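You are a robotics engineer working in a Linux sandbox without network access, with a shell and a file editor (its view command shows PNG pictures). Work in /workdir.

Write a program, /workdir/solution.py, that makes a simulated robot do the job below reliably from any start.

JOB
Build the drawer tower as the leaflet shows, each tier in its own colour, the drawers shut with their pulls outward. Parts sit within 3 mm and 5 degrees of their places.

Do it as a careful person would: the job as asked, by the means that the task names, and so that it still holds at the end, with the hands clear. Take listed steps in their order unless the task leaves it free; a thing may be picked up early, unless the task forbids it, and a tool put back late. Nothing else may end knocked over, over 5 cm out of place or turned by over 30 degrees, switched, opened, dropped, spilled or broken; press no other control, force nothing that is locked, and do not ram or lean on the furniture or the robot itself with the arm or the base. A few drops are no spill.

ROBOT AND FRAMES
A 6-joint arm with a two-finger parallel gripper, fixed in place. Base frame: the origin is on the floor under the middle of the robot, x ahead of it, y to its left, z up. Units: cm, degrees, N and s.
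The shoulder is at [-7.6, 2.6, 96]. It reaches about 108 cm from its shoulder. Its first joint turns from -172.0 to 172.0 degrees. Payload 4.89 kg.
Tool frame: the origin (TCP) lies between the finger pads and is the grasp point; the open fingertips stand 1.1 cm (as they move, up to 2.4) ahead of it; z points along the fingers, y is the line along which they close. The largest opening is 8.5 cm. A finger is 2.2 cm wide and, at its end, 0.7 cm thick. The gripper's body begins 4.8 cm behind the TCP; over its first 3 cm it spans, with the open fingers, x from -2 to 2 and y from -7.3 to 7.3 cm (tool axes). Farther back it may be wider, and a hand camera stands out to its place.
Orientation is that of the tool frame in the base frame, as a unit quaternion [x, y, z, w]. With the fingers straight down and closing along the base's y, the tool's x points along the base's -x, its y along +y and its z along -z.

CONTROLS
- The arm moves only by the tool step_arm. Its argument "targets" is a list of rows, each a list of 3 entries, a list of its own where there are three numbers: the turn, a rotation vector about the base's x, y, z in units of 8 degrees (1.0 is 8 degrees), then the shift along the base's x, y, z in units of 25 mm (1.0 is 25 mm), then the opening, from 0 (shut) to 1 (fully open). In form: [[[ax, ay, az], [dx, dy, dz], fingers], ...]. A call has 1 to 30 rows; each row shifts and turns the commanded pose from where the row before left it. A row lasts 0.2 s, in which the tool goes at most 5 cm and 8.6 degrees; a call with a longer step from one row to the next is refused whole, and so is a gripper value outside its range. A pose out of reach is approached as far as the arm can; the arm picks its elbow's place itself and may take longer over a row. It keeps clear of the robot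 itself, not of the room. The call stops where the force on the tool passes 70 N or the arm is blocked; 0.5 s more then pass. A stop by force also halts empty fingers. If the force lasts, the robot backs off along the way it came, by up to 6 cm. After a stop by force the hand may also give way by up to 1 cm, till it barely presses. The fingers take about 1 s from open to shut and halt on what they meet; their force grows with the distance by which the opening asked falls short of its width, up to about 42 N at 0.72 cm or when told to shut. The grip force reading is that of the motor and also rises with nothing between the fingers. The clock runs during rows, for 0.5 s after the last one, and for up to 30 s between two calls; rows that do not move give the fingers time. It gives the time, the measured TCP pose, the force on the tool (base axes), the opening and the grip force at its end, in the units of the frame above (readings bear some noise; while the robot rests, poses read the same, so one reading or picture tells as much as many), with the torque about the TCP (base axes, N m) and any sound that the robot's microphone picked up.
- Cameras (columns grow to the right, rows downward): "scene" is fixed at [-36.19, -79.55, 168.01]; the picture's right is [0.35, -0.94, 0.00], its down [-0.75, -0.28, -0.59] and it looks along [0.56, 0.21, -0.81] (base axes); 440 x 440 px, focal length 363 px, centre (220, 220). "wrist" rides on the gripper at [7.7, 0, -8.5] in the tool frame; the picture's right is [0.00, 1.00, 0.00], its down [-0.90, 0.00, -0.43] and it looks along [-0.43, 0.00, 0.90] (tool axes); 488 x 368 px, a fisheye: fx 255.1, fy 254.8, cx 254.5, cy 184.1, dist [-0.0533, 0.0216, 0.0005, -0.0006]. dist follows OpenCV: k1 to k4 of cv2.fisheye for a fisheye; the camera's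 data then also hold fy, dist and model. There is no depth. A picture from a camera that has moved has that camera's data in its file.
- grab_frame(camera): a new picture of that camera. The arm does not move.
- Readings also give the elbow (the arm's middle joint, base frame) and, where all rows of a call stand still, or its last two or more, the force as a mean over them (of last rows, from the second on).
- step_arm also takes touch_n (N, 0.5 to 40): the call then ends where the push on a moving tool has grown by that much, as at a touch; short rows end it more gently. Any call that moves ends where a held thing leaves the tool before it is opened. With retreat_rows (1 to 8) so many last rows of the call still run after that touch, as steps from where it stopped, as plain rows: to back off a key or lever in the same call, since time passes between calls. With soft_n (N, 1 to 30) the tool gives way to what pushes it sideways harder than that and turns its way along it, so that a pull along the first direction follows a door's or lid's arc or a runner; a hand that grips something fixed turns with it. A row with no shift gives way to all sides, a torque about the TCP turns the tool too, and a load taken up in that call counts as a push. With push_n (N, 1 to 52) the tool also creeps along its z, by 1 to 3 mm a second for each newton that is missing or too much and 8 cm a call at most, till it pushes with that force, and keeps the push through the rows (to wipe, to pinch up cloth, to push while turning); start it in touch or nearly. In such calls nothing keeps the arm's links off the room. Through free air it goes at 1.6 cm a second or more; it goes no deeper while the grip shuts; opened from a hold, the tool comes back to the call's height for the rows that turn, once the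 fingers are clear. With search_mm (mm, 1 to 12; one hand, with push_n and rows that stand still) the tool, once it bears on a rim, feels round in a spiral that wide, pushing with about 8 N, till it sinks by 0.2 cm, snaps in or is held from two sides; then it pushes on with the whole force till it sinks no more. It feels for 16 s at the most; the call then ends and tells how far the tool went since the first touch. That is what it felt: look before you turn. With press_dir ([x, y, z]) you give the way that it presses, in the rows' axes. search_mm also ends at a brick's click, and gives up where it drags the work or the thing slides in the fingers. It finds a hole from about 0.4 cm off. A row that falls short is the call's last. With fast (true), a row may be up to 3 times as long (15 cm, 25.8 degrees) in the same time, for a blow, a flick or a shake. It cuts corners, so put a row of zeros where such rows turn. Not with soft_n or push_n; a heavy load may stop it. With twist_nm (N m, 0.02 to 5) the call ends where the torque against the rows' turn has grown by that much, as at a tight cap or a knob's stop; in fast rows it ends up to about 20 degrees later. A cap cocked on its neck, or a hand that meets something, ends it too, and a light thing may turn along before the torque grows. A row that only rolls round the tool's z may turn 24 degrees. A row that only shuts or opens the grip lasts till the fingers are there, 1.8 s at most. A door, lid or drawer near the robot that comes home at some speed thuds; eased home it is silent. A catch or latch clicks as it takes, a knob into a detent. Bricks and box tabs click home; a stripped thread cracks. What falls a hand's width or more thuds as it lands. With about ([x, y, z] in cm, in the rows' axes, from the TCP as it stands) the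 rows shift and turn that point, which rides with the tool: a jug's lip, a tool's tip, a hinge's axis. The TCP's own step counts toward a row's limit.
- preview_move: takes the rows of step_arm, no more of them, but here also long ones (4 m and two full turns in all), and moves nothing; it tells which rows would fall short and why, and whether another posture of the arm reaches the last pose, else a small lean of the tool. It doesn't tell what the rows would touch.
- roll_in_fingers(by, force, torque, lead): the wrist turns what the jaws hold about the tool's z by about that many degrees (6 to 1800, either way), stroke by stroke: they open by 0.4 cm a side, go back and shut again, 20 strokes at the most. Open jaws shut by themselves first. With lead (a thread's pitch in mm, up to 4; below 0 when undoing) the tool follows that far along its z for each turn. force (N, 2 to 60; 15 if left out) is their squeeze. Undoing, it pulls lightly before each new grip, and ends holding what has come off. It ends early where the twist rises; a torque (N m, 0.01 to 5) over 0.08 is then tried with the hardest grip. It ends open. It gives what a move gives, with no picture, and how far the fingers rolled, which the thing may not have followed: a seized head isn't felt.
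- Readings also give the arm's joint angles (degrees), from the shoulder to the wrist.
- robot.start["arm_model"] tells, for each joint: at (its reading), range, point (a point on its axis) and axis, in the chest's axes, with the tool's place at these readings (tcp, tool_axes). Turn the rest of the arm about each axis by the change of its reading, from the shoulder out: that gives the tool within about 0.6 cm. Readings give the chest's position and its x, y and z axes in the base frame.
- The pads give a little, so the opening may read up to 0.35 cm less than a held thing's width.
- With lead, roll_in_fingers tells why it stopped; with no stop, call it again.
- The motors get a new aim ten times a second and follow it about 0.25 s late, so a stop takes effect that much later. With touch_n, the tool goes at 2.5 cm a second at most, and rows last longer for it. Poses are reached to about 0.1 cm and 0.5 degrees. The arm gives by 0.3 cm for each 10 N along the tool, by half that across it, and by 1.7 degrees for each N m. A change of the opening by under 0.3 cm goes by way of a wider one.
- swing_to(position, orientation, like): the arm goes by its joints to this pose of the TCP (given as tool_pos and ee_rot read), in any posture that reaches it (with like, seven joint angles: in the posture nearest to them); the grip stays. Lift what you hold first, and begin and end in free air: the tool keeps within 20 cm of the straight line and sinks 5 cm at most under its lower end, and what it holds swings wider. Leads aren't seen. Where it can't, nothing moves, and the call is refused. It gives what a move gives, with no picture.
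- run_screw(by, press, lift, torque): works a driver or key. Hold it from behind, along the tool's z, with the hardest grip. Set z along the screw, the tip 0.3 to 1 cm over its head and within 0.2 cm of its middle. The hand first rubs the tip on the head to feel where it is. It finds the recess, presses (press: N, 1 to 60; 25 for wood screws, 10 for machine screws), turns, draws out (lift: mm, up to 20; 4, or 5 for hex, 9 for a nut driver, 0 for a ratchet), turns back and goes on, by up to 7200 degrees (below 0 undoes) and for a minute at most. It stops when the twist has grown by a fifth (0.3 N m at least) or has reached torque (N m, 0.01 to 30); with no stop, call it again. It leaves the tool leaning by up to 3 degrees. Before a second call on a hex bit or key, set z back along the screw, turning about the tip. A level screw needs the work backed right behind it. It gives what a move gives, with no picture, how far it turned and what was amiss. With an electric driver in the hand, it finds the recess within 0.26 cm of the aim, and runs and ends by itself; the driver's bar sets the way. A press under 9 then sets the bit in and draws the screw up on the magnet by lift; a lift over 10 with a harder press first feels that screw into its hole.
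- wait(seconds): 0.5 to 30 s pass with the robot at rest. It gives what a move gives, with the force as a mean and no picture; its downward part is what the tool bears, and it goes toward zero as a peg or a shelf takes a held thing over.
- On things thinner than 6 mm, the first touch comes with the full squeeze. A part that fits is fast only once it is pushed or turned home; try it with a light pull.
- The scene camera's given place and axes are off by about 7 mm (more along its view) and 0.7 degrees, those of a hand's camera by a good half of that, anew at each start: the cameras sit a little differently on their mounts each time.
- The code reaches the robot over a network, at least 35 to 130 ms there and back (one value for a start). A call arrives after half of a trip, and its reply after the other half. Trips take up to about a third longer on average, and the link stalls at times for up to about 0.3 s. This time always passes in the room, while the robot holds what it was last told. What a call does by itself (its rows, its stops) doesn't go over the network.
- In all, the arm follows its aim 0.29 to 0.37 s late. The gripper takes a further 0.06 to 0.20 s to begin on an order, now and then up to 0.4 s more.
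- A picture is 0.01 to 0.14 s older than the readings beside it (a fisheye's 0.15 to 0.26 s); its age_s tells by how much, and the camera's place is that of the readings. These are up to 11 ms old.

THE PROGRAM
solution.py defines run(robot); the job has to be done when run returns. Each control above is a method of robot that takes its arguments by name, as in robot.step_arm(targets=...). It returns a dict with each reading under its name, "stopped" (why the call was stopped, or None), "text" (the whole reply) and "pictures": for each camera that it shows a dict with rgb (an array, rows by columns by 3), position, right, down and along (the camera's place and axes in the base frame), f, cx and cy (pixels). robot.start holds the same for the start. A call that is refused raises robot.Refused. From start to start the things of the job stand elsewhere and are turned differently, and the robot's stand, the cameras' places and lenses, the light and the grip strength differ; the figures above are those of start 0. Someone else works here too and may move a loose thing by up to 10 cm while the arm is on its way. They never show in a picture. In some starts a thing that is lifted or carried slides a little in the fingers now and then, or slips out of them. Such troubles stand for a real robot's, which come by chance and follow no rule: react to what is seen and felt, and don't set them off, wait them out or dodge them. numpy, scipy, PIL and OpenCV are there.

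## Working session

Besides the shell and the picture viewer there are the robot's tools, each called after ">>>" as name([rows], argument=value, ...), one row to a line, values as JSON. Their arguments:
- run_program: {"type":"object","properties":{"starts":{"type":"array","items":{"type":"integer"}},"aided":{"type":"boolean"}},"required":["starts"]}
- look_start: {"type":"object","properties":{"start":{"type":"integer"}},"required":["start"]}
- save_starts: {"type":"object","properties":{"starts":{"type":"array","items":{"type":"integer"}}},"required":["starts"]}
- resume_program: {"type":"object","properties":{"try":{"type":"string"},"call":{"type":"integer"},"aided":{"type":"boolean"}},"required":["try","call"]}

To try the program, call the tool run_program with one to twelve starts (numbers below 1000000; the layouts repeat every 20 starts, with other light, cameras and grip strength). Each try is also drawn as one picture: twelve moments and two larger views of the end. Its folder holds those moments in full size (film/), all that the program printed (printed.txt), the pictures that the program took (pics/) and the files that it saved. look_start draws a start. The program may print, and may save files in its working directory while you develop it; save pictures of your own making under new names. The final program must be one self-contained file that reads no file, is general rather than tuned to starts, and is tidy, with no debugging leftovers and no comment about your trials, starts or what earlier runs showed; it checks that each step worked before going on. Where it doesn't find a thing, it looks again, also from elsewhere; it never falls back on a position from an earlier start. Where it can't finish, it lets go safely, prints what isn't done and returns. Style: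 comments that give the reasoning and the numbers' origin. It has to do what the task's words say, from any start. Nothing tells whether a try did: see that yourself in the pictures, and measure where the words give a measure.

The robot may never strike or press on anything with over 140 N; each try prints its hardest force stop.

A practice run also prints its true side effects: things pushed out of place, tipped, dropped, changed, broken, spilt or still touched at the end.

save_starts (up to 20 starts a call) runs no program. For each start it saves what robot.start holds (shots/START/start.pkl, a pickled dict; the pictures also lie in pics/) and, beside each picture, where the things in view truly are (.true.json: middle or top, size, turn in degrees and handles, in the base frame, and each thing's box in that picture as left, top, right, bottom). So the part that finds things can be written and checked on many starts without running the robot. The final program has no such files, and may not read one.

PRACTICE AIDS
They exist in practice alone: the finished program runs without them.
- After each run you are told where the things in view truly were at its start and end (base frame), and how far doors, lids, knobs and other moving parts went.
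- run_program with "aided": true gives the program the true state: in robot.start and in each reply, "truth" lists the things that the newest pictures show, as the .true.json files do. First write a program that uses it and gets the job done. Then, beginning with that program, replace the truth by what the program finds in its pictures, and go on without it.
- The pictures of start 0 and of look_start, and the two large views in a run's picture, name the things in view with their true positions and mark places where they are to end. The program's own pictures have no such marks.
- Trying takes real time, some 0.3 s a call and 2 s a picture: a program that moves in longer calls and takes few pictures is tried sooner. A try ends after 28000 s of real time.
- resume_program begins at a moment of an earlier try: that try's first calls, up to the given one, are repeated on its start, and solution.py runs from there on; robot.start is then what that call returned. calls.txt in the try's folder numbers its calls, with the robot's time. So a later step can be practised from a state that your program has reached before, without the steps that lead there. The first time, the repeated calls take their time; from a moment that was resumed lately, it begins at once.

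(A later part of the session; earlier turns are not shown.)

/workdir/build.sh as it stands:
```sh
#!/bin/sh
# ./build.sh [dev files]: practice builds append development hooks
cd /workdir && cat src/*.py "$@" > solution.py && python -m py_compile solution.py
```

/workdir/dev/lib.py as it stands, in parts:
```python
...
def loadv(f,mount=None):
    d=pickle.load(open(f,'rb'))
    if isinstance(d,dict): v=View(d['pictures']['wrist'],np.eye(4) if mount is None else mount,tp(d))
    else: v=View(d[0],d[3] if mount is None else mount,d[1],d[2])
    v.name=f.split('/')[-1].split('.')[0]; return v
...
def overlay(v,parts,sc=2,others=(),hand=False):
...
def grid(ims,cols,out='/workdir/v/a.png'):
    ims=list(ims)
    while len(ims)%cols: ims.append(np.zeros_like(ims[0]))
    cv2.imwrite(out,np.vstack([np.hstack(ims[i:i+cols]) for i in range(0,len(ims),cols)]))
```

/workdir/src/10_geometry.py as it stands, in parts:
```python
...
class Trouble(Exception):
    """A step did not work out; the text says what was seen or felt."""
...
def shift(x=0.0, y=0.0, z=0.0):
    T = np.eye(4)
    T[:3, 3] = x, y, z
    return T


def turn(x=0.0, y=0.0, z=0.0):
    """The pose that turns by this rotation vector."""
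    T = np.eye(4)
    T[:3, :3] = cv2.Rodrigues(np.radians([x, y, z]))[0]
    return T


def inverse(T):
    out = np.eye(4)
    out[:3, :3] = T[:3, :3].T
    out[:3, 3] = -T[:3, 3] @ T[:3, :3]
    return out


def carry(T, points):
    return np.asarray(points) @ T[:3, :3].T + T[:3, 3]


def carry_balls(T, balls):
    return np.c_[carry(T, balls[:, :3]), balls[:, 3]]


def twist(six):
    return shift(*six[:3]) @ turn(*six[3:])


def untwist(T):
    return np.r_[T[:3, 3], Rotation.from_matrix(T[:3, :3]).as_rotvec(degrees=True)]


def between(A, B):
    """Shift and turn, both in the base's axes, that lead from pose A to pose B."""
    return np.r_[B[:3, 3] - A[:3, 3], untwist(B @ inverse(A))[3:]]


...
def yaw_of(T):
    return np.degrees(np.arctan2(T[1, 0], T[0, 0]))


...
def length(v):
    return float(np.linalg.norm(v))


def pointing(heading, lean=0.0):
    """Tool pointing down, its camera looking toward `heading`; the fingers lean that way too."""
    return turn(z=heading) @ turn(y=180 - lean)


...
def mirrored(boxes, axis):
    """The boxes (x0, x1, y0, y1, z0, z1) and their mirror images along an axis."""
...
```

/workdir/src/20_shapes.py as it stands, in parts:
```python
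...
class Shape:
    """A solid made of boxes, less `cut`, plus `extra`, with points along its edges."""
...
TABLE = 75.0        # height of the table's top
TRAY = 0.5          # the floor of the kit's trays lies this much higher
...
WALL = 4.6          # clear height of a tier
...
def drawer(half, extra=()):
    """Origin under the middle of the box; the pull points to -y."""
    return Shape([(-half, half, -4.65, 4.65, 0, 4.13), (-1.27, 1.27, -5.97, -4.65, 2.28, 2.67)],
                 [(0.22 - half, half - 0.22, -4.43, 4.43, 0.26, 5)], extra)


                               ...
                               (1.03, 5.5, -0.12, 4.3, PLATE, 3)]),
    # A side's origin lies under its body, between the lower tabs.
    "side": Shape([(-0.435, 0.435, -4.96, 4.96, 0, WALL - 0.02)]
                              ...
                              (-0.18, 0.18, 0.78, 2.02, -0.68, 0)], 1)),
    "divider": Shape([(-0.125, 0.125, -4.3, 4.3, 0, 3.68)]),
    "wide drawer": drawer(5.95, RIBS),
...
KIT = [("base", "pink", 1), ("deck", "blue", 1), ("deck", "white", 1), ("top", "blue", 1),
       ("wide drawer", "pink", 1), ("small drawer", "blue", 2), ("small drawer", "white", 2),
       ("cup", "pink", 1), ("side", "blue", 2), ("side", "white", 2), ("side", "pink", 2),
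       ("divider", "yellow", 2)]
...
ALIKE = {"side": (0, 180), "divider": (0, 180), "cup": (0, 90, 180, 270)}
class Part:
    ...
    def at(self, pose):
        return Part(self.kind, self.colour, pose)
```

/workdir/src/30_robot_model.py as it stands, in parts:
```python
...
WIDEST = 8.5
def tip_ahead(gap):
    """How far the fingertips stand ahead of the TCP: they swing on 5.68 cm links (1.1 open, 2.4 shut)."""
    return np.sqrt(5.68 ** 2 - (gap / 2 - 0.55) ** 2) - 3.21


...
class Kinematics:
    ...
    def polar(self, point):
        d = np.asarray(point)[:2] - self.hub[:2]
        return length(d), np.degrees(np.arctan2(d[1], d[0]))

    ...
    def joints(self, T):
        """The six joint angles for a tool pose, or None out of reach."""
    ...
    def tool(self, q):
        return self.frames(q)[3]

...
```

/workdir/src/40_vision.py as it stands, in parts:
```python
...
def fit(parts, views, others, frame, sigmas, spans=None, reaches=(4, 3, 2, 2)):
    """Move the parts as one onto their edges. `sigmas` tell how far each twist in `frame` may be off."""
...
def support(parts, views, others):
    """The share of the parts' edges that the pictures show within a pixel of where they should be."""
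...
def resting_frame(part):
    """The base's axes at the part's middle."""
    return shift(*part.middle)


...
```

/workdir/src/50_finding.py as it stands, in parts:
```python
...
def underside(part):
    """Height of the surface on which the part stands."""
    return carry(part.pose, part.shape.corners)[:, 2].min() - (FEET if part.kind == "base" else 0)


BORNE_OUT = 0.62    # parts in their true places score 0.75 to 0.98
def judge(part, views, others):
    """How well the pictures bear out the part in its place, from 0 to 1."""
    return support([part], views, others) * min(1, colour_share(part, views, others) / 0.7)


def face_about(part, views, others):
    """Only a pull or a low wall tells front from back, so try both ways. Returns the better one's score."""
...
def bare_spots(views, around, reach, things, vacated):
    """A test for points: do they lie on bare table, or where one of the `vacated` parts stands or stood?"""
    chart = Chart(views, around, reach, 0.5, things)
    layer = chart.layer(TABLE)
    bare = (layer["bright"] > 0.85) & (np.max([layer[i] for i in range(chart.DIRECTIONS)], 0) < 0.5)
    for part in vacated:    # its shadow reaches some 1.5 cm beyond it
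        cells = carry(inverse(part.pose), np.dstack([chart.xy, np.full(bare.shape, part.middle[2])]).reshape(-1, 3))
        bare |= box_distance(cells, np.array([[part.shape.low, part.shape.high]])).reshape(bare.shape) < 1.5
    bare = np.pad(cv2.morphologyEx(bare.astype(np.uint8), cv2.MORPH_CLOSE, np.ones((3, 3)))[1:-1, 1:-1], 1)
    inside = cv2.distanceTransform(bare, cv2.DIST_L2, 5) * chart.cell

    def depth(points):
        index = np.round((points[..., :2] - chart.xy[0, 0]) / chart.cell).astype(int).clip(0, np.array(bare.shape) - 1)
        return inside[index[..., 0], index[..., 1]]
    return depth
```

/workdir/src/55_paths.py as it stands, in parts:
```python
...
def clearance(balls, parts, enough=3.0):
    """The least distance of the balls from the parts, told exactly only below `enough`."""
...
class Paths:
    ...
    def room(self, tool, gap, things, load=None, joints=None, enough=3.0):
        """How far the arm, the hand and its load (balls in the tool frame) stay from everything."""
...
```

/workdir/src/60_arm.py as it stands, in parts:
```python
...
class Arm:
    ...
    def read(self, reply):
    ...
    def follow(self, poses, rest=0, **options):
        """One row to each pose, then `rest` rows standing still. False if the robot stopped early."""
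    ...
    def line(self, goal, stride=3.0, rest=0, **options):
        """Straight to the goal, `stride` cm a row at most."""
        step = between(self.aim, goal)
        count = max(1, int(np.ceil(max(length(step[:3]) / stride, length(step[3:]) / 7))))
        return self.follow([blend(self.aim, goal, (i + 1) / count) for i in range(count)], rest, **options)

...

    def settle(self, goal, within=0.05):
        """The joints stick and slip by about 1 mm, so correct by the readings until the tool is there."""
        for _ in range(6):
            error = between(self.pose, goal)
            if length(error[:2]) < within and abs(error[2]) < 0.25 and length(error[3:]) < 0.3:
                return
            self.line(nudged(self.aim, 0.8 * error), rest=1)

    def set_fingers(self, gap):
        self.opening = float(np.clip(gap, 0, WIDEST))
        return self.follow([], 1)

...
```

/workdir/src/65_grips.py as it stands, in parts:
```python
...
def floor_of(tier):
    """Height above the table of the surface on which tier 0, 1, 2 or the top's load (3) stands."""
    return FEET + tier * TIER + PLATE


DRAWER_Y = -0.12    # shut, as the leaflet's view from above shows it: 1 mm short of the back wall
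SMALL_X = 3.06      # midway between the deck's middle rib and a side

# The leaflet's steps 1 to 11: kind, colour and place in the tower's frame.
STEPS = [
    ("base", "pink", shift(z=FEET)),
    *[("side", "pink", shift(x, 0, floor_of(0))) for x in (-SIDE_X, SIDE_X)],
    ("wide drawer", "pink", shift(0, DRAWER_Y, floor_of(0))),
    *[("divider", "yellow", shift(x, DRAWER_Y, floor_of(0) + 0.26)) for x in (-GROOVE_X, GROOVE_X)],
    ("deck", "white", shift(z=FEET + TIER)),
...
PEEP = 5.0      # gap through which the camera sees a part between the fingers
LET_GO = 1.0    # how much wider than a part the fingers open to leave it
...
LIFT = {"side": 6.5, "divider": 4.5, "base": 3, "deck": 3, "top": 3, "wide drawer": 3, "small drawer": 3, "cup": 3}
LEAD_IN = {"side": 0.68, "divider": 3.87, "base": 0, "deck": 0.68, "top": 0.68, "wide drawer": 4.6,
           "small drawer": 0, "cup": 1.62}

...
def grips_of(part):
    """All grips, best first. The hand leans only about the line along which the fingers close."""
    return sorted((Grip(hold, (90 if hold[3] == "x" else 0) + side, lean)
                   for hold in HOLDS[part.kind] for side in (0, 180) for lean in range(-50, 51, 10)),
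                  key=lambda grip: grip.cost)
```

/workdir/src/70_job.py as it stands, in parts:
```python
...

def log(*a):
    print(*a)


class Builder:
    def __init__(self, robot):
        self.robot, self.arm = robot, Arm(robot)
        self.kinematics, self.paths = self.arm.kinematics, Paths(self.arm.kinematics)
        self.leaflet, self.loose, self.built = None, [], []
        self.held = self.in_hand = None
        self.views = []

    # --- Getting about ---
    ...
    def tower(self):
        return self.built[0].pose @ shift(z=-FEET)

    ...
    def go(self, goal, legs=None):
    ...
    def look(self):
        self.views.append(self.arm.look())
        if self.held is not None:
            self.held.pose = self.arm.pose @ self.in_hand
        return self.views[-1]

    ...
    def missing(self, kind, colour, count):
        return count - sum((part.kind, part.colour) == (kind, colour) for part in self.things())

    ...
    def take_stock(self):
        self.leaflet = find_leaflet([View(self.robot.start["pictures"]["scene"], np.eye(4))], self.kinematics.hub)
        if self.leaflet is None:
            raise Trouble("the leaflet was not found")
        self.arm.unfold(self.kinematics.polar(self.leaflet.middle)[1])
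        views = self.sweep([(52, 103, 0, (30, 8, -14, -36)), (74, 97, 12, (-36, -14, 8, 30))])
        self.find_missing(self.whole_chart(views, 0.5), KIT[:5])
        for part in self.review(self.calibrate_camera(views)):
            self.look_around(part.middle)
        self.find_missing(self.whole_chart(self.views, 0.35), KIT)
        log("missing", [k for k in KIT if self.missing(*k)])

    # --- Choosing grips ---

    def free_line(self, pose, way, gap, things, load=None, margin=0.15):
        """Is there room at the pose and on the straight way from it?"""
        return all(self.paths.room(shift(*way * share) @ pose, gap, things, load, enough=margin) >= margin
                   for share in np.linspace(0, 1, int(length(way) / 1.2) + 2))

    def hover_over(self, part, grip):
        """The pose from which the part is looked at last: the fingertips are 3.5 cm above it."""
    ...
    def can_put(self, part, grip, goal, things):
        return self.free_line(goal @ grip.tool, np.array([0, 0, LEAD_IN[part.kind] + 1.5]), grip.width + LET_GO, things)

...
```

```bash
cd /workdir && cat > dev/t9.py <<'E'
exec(open('/workdir/dev/lib.py').read())
V={i:loadv('runs/012_start11/v%03d.pk'%i) for i in range(15,31)}
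base=Part('base','pink',shift(40.6,-51.5,75.2)@turn(z=-131.6))
vs=[V[29],V[30]]
fit([base],vs,[],base.pose,(1,1,.1,1e-3,1e-3,3),(.4,.4,0,0,0,2)); print(base.pose[:3,3],yaw_of(base.pose))
sides=[Part('side','pink',base.pose@shift(x,0,.7)) for x in(-6.56,6.56)]
ims=[overlay(V[29],[base]+sides,3)[60:760,330:1230],cv2.resize(V[29].lens['rgb'][...,::-1],None,fx=3,fy=3,interpolation=cv2.INTER_CUBIC)[60:760,330:1230]]
ims+=[cv2.resize(V[i].lens['rgb'][...,::-1],None,fx=3,fy=3,interpolation=cv2.INTER_CUBIC)[100:800,330:1230] for i in (25,27)]
grid(ims,2)
E
python dev/t9.py
```

```text
[ 40.56 -51.5   75.11] -131.9108916834276
```

View /workdir/v/a.png

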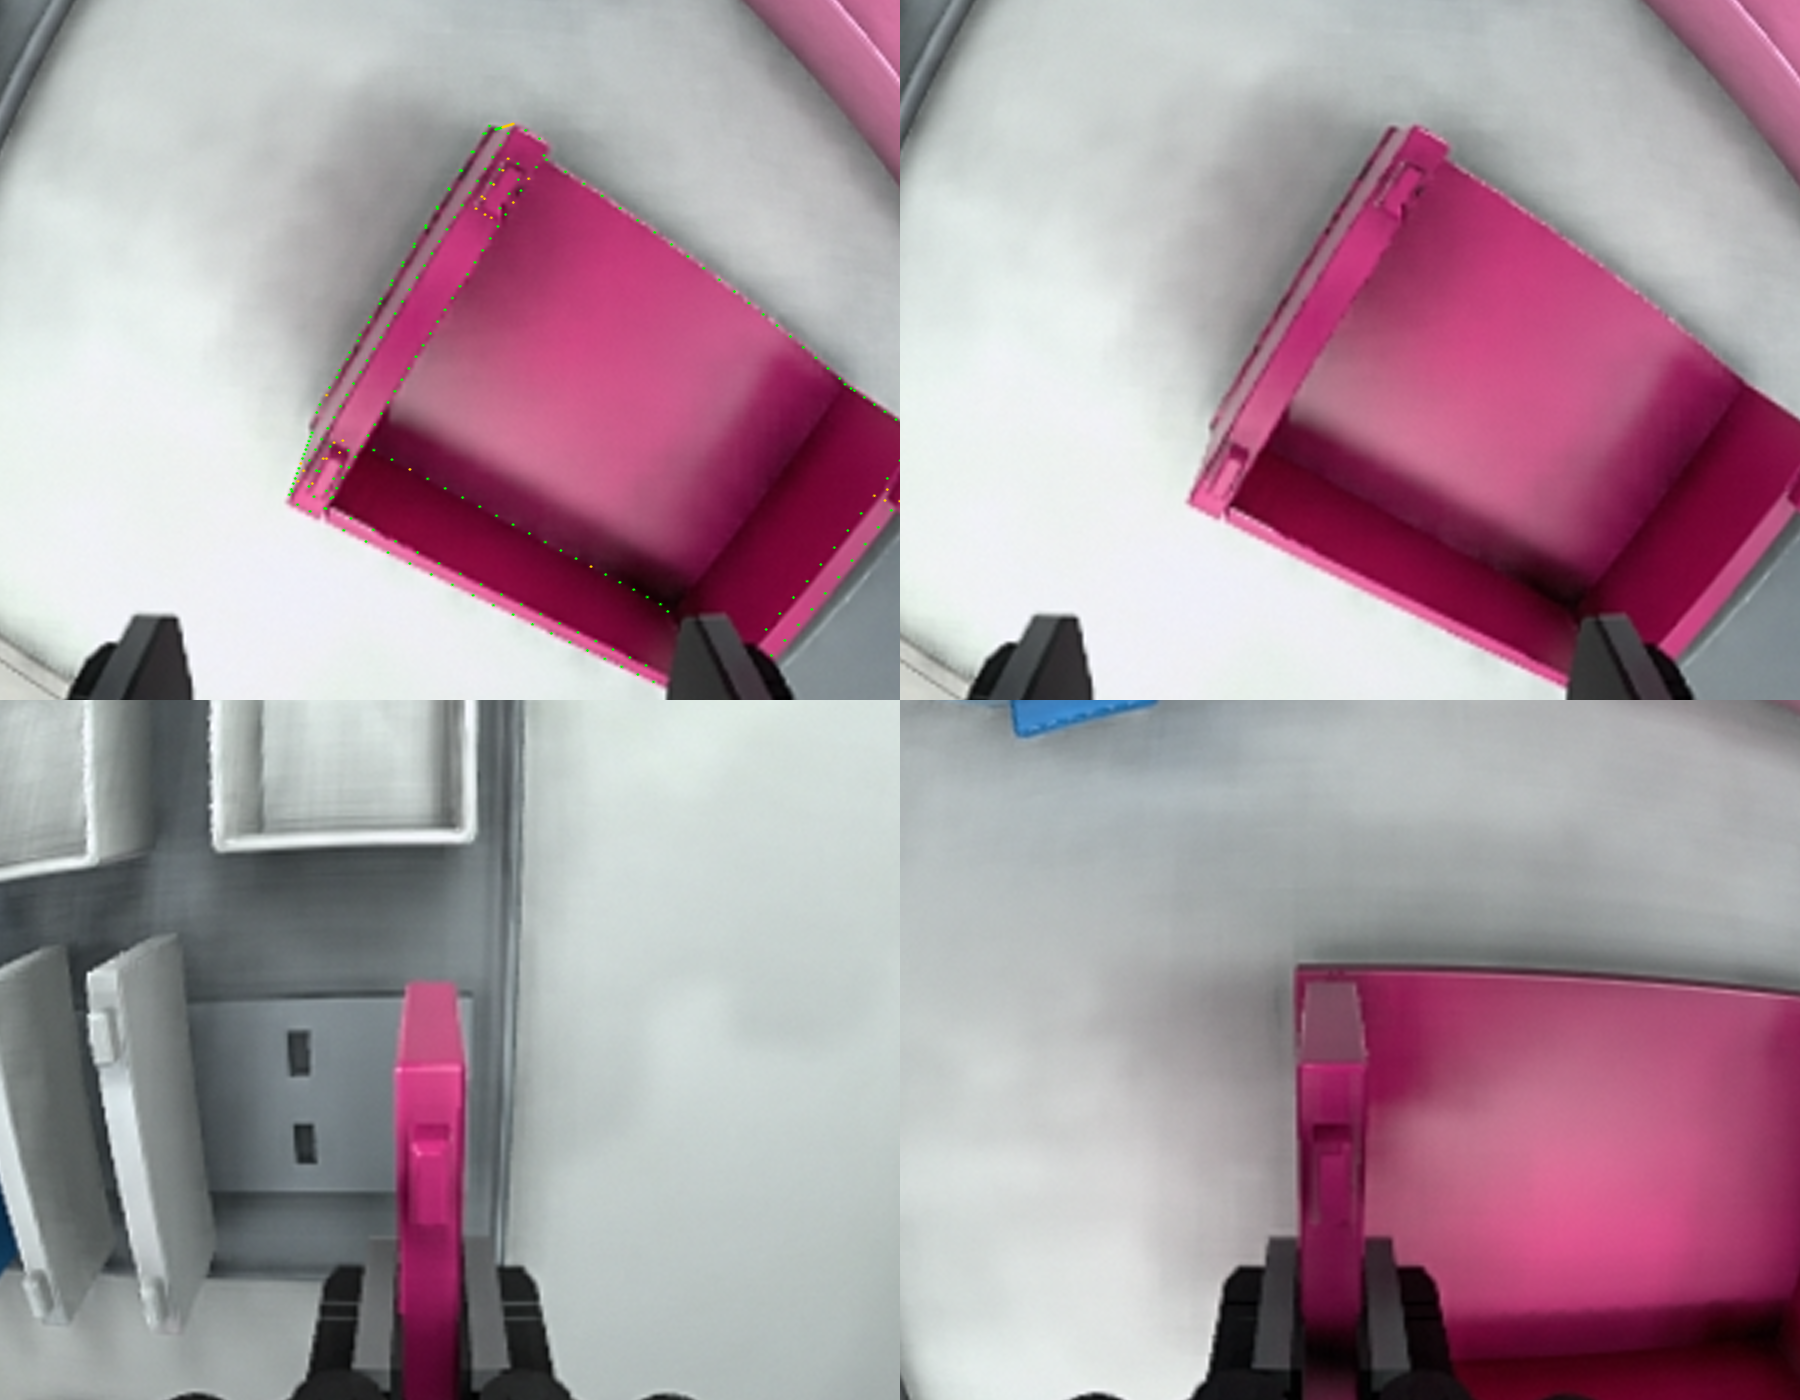

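```bash
cd /workdir && cat > dev/t9.py <<'E'
exec(open('/workdir/dev/lib.py').read())
V={i:loadv('runs/012_start11/v%03d.pk'%i) for i in range(15,31)}
def z(i,x,y,w=50,h=70,sc=8):
    im=V[i].lens['rgb'][y:y+h,x:x+w,::-1].astype(float); im=(im-im.min())/(im.max()-im.min())*255
    return cv2.resize(im.astype(np.uint8),None,fx=sc,fy=sc,interpolation=cv2.INTER_CUBIC)
grid([z(25,228,150),z(25,125,115),z(18,228,150),z(27,228,150)],4)
E
python dev/t9.py
```

```text
(no output)
```

View /workdir/v/a.png

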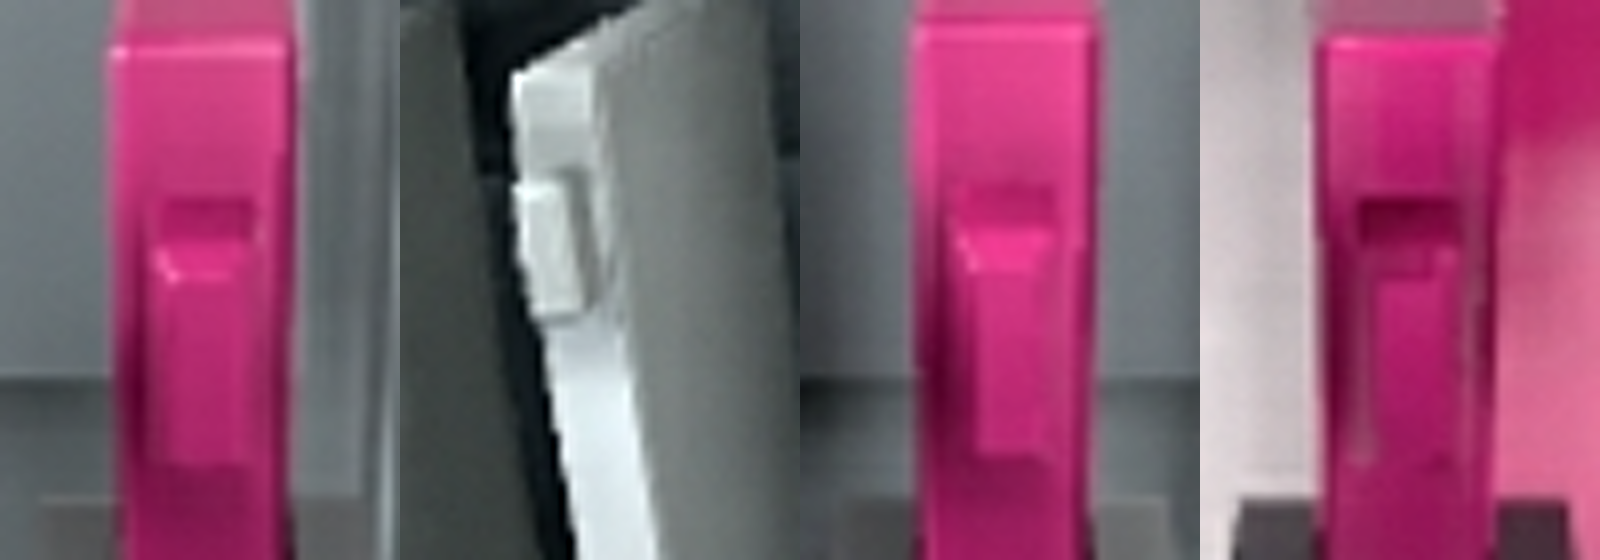

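```bash
cd /workdir
python - <<'E'
s=open('src/20_shapes.py').read()
old=s[s.index("    # A side's origin"):s.index('    "divider"')]
new='''    # A side's origin lies under its body, between the lower tabs. The tabs' chamfers are drawn as steps.
    "side": Shape([(-0.435, 0.435, -4.96, 4.96, 0, WALL - 0.02)]
                  + mirrored([(-0.25, 0.25, 3.0, 4.2, WALL - 0.02, WALL + 0.42), (-0.25, 0.25, 0.8, 2.0, -0.44, 0),
                              (-0.15, 0.15, 3.12, 4.08, WALL + 0.42, WALL + 0.64), (-0.15, 0.15, 0.92, 1.88, -0.66, -0.44)], 1)),
'''
s=s.replace(old,new)
open('src/20_shapes.py','w').write(s)

s=open('src/50_finding.py').read()
s=s.replace('''    for part in vacated:    # its shadow reaches some 1.5 cm beyond it
''','''    for part in vacated:
        beyond = 1.5 if underside(part) < TABLE + TRAY / 2 else 0.5     # its shadow, but not a tray's rim
''').replace("reshape(bare.shape) < 1.5","reshape(bare.shape) < beyond")
open('src/50_finding.py','w').write(s)

s=open('src/65_grips.py').read()
s=s.replace("SMALL_X = 3.06 ","SMALL_X = 3.1  ")
s=s.replace('''LEAD_IN = {"side": 0.68, "divider": 3.87, "base": 0, "deck": 0.68, "top": 0.68, "wide drawer": 4.6,
           "small drawer": 0, "cup": 1.62}''','''LEAD_IN = {"side": 0.68, "divider": 3.87, "deck": 0.68, "top": 0.68, "wide drawer": 4.6, "cup": 1.62}''')
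open('src/65_grips.py','w').write(s)

s=open('src/70_job.py').read()
s=s[:s.index('    # --- Choosing grips')]
s=s.replace("        self.views = []\n","        self.views, self.vacated = [], []\n")
s+='''    # --- Choosing grips and places ---

    def free_line(self, pose, way, gap, things, margin=0.15):
        """Is there room for the hand at the pose and on the straight way from it?"""
        return all(self.paths.room(shift(*way * share) @ pose, gap, things, enough=margin) >= margin
                   for share in np.linspace(0, 1, int(length(way) / 1.2) + 2))

    def hover_over(self, part, grip):
        """The pose from which the part is looked at last: the fingertips are 3.5 cm above it."""
        grasp = part.pose @ grip.tool
        top = carry(part.pose, part.shape.corners)[:, 2].max()
        return shift(z=top + 3.5 - carry(grasp, [0, 0, tip_ahead(grip.width)])[2]) @ grasp

    def can_take(self, part, grip, things):
        grasp = part.pose @ grip.tool
        if self.kinematics.joints(grasp) is None:
            return False
        hover = self.hover_over(part, grip)
        return (self.paths.room(hover, max(grip.open, PEEP), things) > 1.0
                and self.free_line(grasp, hover[:3, 3] - grasp[:3, 3], grip.open, things, margin=0.3)
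                and self.paths.room(grasp, grip.open, [part]) > 0.1)

    def can_lower(self, part, grip, goal, things):
        return self.free_line(goal @ grip.tool, np.array([0, 0, 6.0]), grip.width + LET_GO, things)

    def left_out(self, grip, goal, things):
        """How far a drawer must still stand out when the hand lets go; None if it would tip out then."""
        for out in (2.8, 3.3, 3.8):
            if self.free_line(goal @ shift(y=-out) @ grip.tool, -8 * goal[:3, 1], grip.width + LET_GO, things, 0.3):
                return out
        return None

    def can_build(self, part, grip, goal, things):
        if part.kind == "small drawer":     # held across its front end, with the camera looking at the tower
            return (grip.width > 5 and grip.tool[1, 0] < 0 and grip.tool[1, 3] < -2
                    and self.left_out(grip, goal, things) is not None)
        return self.can_lower(part, grip, goal, things)

    def plan(self, parts, goal, can_put, but=()):
        """The best of the parts with a grip that serves both to take it and to put it at the goal."""
        options = [(grip.cost + self.kinematics.polar(part.middle)[0] / 100, part, grip)
                   for part in parts for grip in grips_of(part)]
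        for _, part, grip in sorted(options, key=lambda option: option[0]):
            things = self.things(part, *but)
            ways = [way for way in (goal @ turn(z=yaw) for yaw in ALIKE.get(part.kind, [0]))
                    if self.kinematics.joints(way @ grip.tool) is not None and can_put(part, grip, way, things)]
            if ways and self.can_take(part, grip, things):
                # The wrist nearest to its middle has the camera on the robot's side.
                return part, grip, min(ways, key=lambda way: abs(self.kinematics.joints(way @ grip.tool)[5]))
        return None

    def open_places(self, part, cost_of):
        """Poses in which the part would stand on a bare surface, clear of everything, cheapest first."""
        others, middle = self.things(part), self.kinematics.polar(self.leaflet.middle)[1]
        depth = bare_spots(self.survey, self.kinematics.spot(65, middle, 0), 50, self.surveyed, [*self.vacated, part])
        low, high = part.shape.low, part.shape.high
        outline = np.array([(x, y, 0) for x in np.linspace(low[0], high[0], 8) for y in np.linspace(low[1], high[1], 6)])
        places = []
        for radius, bearing, askew in itertools.product(range(48, 86, 2), np.arange(-42, 42, 1.5) + middle, range(-45, 46, 15)):
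            pose = shift(*self.kinematics.spot(radius, bearing, TABLE)) @ turn(z=bearing - 90 + askew)
            margin = depth(carry(pose, outline)).min()
            if margin > 0.4:
                places.append((cost_of(pose) + abs(radius - 63) / 4 + abs(askew) / 12 - min(margin, 3) * 1.5, pose))
        for cost, pose in sorted(places, key=lambda pair: pair[0]):
            balls = carry_balls(pose, part.shape.balls)
            if clearance(balls, others) > 1.5 and clearance(balls, [self.leaflet], 10) >= 10:
                log("place", len(places), round(cost, 1), np.round(self.kinematics.polar(pose[:3, 3])), round(yaw_of(pose)))
                yield shift(z=TABLE - underside(part.at(pose))) @ pose

    # --- Measuring ---

    def refit(self, part, views):
        """Measure a resting part anew. False if it is no longer there."""
        trial, others = part.at(part.pose), self.things(part)
        fit([trial], views, others, resting_frame(trial), (0.5, 0.5, 0.15, 1e-3, 1e-3, 3), (0.6, 0.6, 0, 0, 0, 3))
        score = face_about(trial, views, others)
        log("  refit", part, round(score, 2), between(part.pose, trial.pose))
        if score > BORNE_OUT:
            part.pose = trial.pose
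        return score > BORNE_OUT

    def measure_held(self, view):
        """Between the pads a part can slide in their plane and pivot, and little else.

        The fingers hide much of it, so the place known from before is given up only for a clear change.
        """
        frame = self.arm.pose @ shift(z=tip_ahead(self.grip.width) - 1)
        same, slid = (self.held.at(self.arm.pose @ self.in_hand) for _ in range(2))
        fit([same], [view], self.things(), frame, (0.02, 0.08, 0.01, 0.4, 0.1, 0.4), reaches=(3, 2, 2))
        fit([slid], [view], self.things(), frame, (0.5, 0.08, 0.5, 1, 5, 1), (0.8, 0, 0.8, 0, 8, 0))
        scores = [judge(part, [view], self.things()) for part in (same, slid)]
        change = untwist(inverse(frame) @ slid.pose @ inverse(same.pose) @ frame)
        moved = (np.abs(change) > (0.12, 0.12, 0.25, 1.5, 1.5, 1.5)).any() and scores[1] > scores[0]
        self.held.pose = (slid if moved else same).pose
        self.in_hand = inverse(self.arm.pose) @ self.held.pose
        log("  in hand", view.id, np.round(scores, 2), "MOVED" if moved else "", change, untwist(self.in_hand @ self.grip.tool))
        if scores[moved] < 0.5:
            raise Trouble(f"the {self.held} is not seen in the fingers")

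    def measure_built(self, parts, riders, views, span):
        """Fit built parts as one; the riders are moved along with them."""
        before = parts[0].pose
        others = self.things(*parts) + ([self.held] if self.held else [])
        sigmas = fit(parts, views, others, before, (0.3, 0.3, 0.03, 1e-3, 1e-3, 2), (span, span, 0, 0, 0, 5 * span))
        for part in riders:
            if part not in parts:
                part.pose = parts[0].pose @ inverse(before) @ part.pose
        score = support(parts, views, others)
        log("  built", parts[0], round(score, 2), untwist(inverse(before) @ parts[0].pose), "+-", sigmas[[0, 1, 5]])
        if score < 0.5:
            raise Trouble(f"the {parts[0]} is not seen where it was built")

    def measure_tower(self, views, span=0.3):
        """The topmost plate and its sides count: each joint below them has a little play."""
        frame = [part for part in self.built if part.kind in ("base", "deck", "top", "side")]
        last = max(i for i, part in enumerate(frame) if part.kind != "side")
        self.measure_built(frame[last:] if frame[last].kind != "top" else frame[last - 3:], self.built, views, span)

    def datum(self, kind, views=None):
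        """The tower's frame as the parts show it on which this kind is seated."""
        if views:
            self.measure_tower(views)
        if kind != "divider":
            return self.tower
        inside = [part for part in self.built if part.kind in ("wide drawer", "divider")]
        if views:
            self.measure_built(inside, [], views, 0.15)
        return inside[0].pose @ inverse(WIDE_PLACE)

    # --- Handling ---

    def pick(self, part, grip):
        arm = self.arm
        arm.set_fingers(max(grip.open, PEEP))
        self.go(self.hover_over(part, grip))
        if not self.refit(part, [self.look()]):
            raise Trouble(f"the {part} is no longer where it was")
        arm.set_fingers(grip.open)
        above = shift(z=-2.5) @ self.hover_over(part, grip)
        arm.line(above, rest=1)
        arm.settle(above, within=0.1)
        way = between(arm.pose, part.pose @ grip.tool)[2]
        if not arm.line(shift(z=way) @ arm.aim, stride=0.5, rest=1, touch_n=5):
            arm.line(shift(z=5) @ arm.aim)
            raise Trouble(f"the fingers met something on their way down to the {part}")
        # The fingers centre the part and square it to themselves; in their own plane it stays as it was.
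        off = untwist(inverse(arm.pose) @ part.pose @ grip.tool)
        self.in_hand = twist(off * (1, 0, 1, 0, 1, 0)) @ inverse(grip.tool)
        arm.set_fingers(0)
        arm.follow([], 2)
        log("  gripped", arm.gap, arm.reply["finger_force"], arm.force, off)
        self.loose.remove(part)
        self.vacated.append(part.at(part.pose))
        self.held, self.grip = part, grip
        arm.line(shift(z=LIFT[part.kind]) @ arm.aim, stride=1.0, rest=2)
        log("  lifted", arm.gap, arm.force, arm.stopped, arm.heard)
        self.measure_held(self.look())

    def release(self):
        arm, part = self.arm, self.held
        part.pose = arm.pose @ self.in_hand
        arm.set_fingers(self.grip.width + LET_GO)
        arm.follow([], 1)
        self.held = None
        return part

    def rise_from(self, part):
        """Straight up out of the part, to where it can be seen between the fingers."""
        arm = self.arm
        arm.line(shift(z=between(arm.pose, self.hover_over(part, self.grip))[2] + 1) @ arm.aim, stride=1.0)
        arm.set_fingers(WIDEST if self.paths.room(arm.pose, WIDEST, self.things()) > 0.8 else arm.opening)
        arm.follow([], 1)
        return self.look()

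    def lower(self, depth, force):
        """Down by up to this much, till the push has grown by `force`; then ease off again."""
        arm = self.arm
        touched = not arm.line(shift(z=-depth) @ arm.aim, stride=0.2 if depth < 2.5 else 0.35, touch_n=force)
        log("  lowered", (arm.stopped or "")[:40], arm.force, arm.heard)
        return touched

    def set_down(self, goal):
        """Put the held part on the table or a tray, by feel."""
        self.go(shift(z=TRAY + 0.7) @ goal @ inverse(self.in_hand))
        self.lower(TRAY + 1.2, 2.5)
        part = self.release()
        height = underside(part) - TABLE
        part.pose = shift(*part.pose[:2, 3], goal[2, 3] + (TRAY if height > TRAY / 2 else 0)) @ turn(z=yaw_of(part.pose))
        self.loose.append(part)
        if not self.refit(part, [self.rise_from(part)]):
            raise Trouble(f"the {part} does not stand where it was put")

    def seat(self, place):
        """Lower the held part into its place in the tower."""
        arm, kind = self.arm, self.held.kind
        lead = LEAD_IN[kind]

        def tool_for(datum, height):
            return shift(z=height) @ datum @ place @ inverse(self.in_hand)

        self.go(tool_for(self.datum(kind), lead + 1.2))
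        for aside in ((0, 0), (0, 0), (0.15, 0), (-0.15, 0), (0, 0.15), (0, -0.15)):
            view = self.look()
            self.measure_held(view)
            datum = self.datum(kind, [view])
            ready = tool_for(datum @ shift(*aside), lead + 0.3)
            arm.line(ready, stride=0.5, rest=1)
            arm.settle(ready)
            log("  settled", between(ready, arm.pose))
            self.lower(lead + 0.3 + 0.6, 6)
            error = untwist(inverse(datum @ place) @ arm.pose @ self.in_hand)
            log("  seat", error)
            if error[2] < 0.35:
                break
            arm.line(tool_for(datum, lead + 0.8), stride=0.5, rest=2)
        else:
            raise Trouble(f"the {self.held} does not go into its place")
        part = self.release()
        part.pose = datum @ place
        self.built.append(part)
        self.check_built(part, place, [self.rise_from(part)])

    def check_built(self, part, place, views):
        datum = self.datum(part.kind, views)
        trial = part.at(datum @ place)
        fit([trial], views, self.things(part), trial.pose, (0.2, 0.2, 0.1, 1, 1, 2), (0.2, 0.2, 0, 0, 0, 1))
        error = untwist(inverse(datum @ place) @ trial.pose)
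        log("  check", views[0].id, part, round(judge(trial, views, self.things(part)), 2), error)
        if "drawer" in part.kind:
            part.pose = datum @ place @ twist(error * (1, 1, 0, 0, 0, 1))

    def slide_in(self, place):
        """Put the held drawer most of the way into its opening, and let go."""
        arm, grip = self.arm, self.grip
        out = self.left_out(grip, self.tower @ place, self.things())

        def tool_for(way_out):      # 0.22 cm up is midway between floor and ceiling
            return self.tower @ place @ shift(0, -way_out, 0.22) @ inverse(self.in_hand)

        self.go(tool_for(11))
        view = self.look()
        self.measure_held(view)
        self.measure_tower([view])
        arm.line(tool_for(10), stride=0.5, rest=1)
        arm.settle(tool_for(10), upright=0.06)
        log("  settled", between(tool_for(10), arm.pose))
        way = self.tower[:3, 1]
        for depth, stride in ((1.6, 0.15), (10 - out - 1.6, 0.4)):
            done = arm.line(shift(*way * depth) @ arm.aim, stride=stride, touch_n=2.5)
            log("  slid", done, untwist(inverse(self.tower @ place) @ arm.pose @ self.in_hand), arm.force)
            if not done:
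                raise Trouble(f"the {self.held} caught on the tower")
        arm.line(shift(z=-0.15) @ arm.aim)
        part = self.release()
        part.pose = self.tower @ place @ shift(y=-out)
        self.built.append(part)
        arm.line(shift(*way * -4.5) @ arm.aim, stride=1.0)
        self.shut(part, place)

    def shut(self, drawer, place):
        """Push on the drawer's pull with the shut fingers until it is home."""
        arm = self.arm
        out = -untwist(inverse(self.tower @ place) @ drawer.pose)[1]
        # The front edge of the fingertips passes 0.4 cm under the pull, which ends 5.97 cm from the middle.
        home = self.tower @ place @ shift(0, -5.97 + 0.1, 1.88) @ pointing(90, 15) @ shift(1.1, 0, -tip_ahead(0))
        way = self.tower[:3, 1]
        start = shift(*way * -(out + 0.8)) @ home
        arm.line(shift(*way * -0.7) @ start, stride=1.5)
        arm.set_fingers(0)
        arm.line(shift(*way * -0.5) @ home, stride=0.4, touch_n=3)
        log("  pushed", arm.stopped, untwist(inverse(home) @ arm.pose), arm.force)
        arm.line(shift(*way * 0.8) @ arm.aim, stride=0.08, touch_n=1.2)
        log("  pushed", (arm.stopped or "")[:30], between(home, arm.pose)[:3] @ way, arm.force, arm.heard)
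        arm.line(shift(*way * -5) @ shift(z=1) @ arm.aim, stride=1.0)
        drawer.pose = self.tower @ place
        arm.set_fingers(WIDEST)
        arm.follow([], 1)
        self.check_built(drawer, place, [self.look()])

    # --- The steps ---

    def site_base(self, base):
        """Stand the base where it faces the robot, as far as may be from the parts that come last."""
        late = np.array([part.middle for part in self.loose if part.kind in ("small drawer", "cup")])

        def crowding(pose):
            return np.maximum(0, 24 - np.linalg.norm(late - pose[:3, 3], axis=1)).sum() / 4

        for site in itertools.islice(self.open_places(base, crowding), 40):
            plan = self.plan([base], site, self.can_lower)
            if plan:
                self.pick(*plan[:2])
                self.set_down(site)
                self.loose.remove(base)
                self.built.append(base)
                return
        raise Trouble("there is no free place for the base")

    def restage(self, parts, goal):
        """No grip serves both ends, so first stand the part in the open, turned to suit."""
        for spot in itertools.islice(self.open_places(parts[0], lambda pose: -min(25, length(pose[:2, 3] - goal[:2, 3])) / 2), 60):
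            if self.plan([parts[0].at(spot)], goal, self.can_build, but=parts[:1]):
                plan = self.plan(parts, spot, self.can_lower)
                if plan:
                    self.pick(*plan[:2])
                    return self.set_down(plan[2])
        raise Trouble(f"the {parts[0]} cannot be reached")

    def add(self, kind, colour, place):
        parts = [part for part in self.loose if (part.kind, part.colour) == (kind, colour)]
        if kind == "base":
            return self.site_base(parts[0])
        goal = self.datum(kind) @ place
        plan = self.plan(parts, goal, self.can_build)
        if plan is None:
            self.restage(parts, goal)
            plan = self.plan(parts, goal, self.can_build)
        part, grip, way = plan
        log("plan", part, round(grip.cost, 1), self.kinematics.joints(part.pose @ grip.tool), self.kinematics.joints(way @ grip.tool))
        self.pick(part, grip)
        (self.slide_in if kind == "small drawer" else self.seat)(place @ inverse(goal) @ way)
'''
s=s.replace('''        log("missing", [k for k in KIT if self.missing(*k)])
''','''        self.survey, self.surveyed = self.views[:], [part.at(part.pose) for part in self.things()]
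        log("missing", [k for k in KIT if self.missing(*k)])
''')
open('src/70_job.py','w').write(s)
s=open('src/65_grips.py').read()
s=s.replace('''# The leaflet's steps 1''','''WIDE_PLACE = shift(0, DRAWER_Y, floor_of(0))

# The leaflet's steps 1''').replace('''("wide drawer", "pink", shift(0, DRAWER_Y, floor_of(0))),''','''("wide drawer", "pink", WIDE_PLACE),''')
open('src/65_grips.py','w').write(s)
s=open('src/60_arm.py').read()
s=s.replace("def settle(self, goal, within=0.05):","def settle(self, goal, within=0.05, upright=0.25):").replace("abs(error[2]) < 0.25","abs(error[2]) < upright")
open('src/60_arm.py','w').write(s)
E
cat > dev/hook.py <<'E'


import pickle, os, time as _time
np.set_printoptions(precision=2,suppress=True,linewidth=170)
_look=Builder.look; _n=[0]
def _l(self):
    v=_look(self); _n[0]+=1
    pickle.dump((v.lens,v.tool,self.arm.gap,self.arm.mount.copy(),[(p.kind,p.colour,p.pose) for p in self.things()+([self.held] if self.held else [])]),open('v%03d.pk'%_n[0],'wb')); v.id=_n[0]
    return v
Builder.look=_l
E
cat > dev/e10.py <<'E'
def run(robot):
    b=Builder(robot); arm=b.arm
    b.take_stock()
    try:
        for step in STEPS:
            print('STEP',step[:2],arm.reply['time']); b.add(*step)
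    except Trouble as t:
        print('TROUBLE',t,arm.reply['text'])
    print('cpu',_time.process_time())
E
sed -i 's/^def log(\*a):/def log(*a):/; s/^    print(\*a)$/    print(*a, file=open("log.txt", "a"))/' src/70_job.py
sed -i "s/print('STEP'/log('STEP'/" dev/e10.py
./build.sh dev/hook.py dev/e10.py
```

```text
(no output)
```

>>> run_program(starts=[12])

```text
start 12: the program ran to its end; ended at 102 s after 30 calls; force stops 0; side effects: none; picture: runs/013_start12/film.png
truly, at the start (base frame, cm): tower base middle [46.6, -62.6, 77.8], turned -132.0 degrees; side panel middle [29.5, -87.5, 78.6], turned 135.0 degrees; side panel middle [26.9, -84.9, 78.6], turned 135.0 degrees; wide drawer middle [63.2, -43.6, 77.6], turned -50.0 degrees; divider middle [14.4, -72.3, 77.3], turned 135.0 degrees; divider middle [12.2, -70.2, 77.3], turned 135.0 degrees; deck middle [62.1, -22.0, 78.2], turned -50.0 degrees; side panel middle [24.4, -82.4, 78.6], turned 135.0 degrees; side panel middle [21.8, -79.8, 78.6], turned 135.0 degrees; small drawer middle [37.1, -77.2, 77.6], turned 135.0 degrees; small drawer middle [29.2, -70.1, 77.6], turned -125.0 degrees; deck middle [73.3, -35.1, 78.2], turned -50.0 degrees; side panel middle [19.3, -77.3, 78.6], turned 135.0 degrees; side panel middle [16.8, -74.7, 78.6], turned 135.0 degrees; small drawer middle [18.7, -62.4, 77.6], turned -126.0 degrees; small drawer middle [29.8, -46.3, 77.1], turned 178.0 degrees
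truly, at the end (base frame, cm): tower base middle [51.0, -67.4, 77.8], turned -134.0 degrees; side panel middle [29.5, -87.5, 78.6], turned 135.0 degrees; side panel middle [26.9, -84.9, 78.6], turned 135.0 degrees; wide drawer middle [63.2, -43.6, 77.6], turned -50.0 degrees; divider middle [14.4, -72.3, 77.3], turned 135.0 degrees; divider middle [12.2, -70.2, 77.3], turned 135.0 degrees; deck middle [62.1, -22.0, 78.2], turned -50.0 degrees; side panel middle [24.4, -82.4, 78.6], turned 135.0 degrees; side panel middle [21.8, -79.8, 78.6], turned 135.0 degrees; small drawer middle [37.1, -77.2, 77.6], turned 135.0 degrees; small drawer middle [29.2, -70.1, 77.6], turned -125.0 degrees; deck middle [73.3, -35.1, 78.2], turned -50.0 degrees; side panel middle [19.3, -77.3, 78.6], turned 135.0 degrees; side panel middle [16.8, -74.7, 78.6], turned 135.0 degrees; small drawer middle [18.7, -62.4, 77.6], turned -126.0 degrees; small drawer middle [29.8, -46.3, 77.1], turned 178.0 degrees
TROUBLE the pink base is no longer where it was time: 101.8
tool_pos: [50.08, -65.83, 86.52]
ee_rot: [0.915, 0.404, 0.0, -0.001]
force: [-0.1, 0.2, -0.4]
mean force: [-0.32, 0.2, 0.1]
torque: [0.02, -0.04, 0.0]
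finger_gap: 5.04
finger_force: 0.1
joint angles: [-65.9, 47.8, 0.0, 62.8, 110.5, 90.0, 66.4]
elbow: [19.48, -28.73, 124.8]
joints allow a turn about the tool's z of: [100.0, -240.0]
chest position: [0.01, 0.0, 96.0]
chest axes: [[1.0, 0.0, 0.0], [0.0, 1.0, 0.0], [0.0, 0.0, 1.0]]
cpu 52.311962778
```

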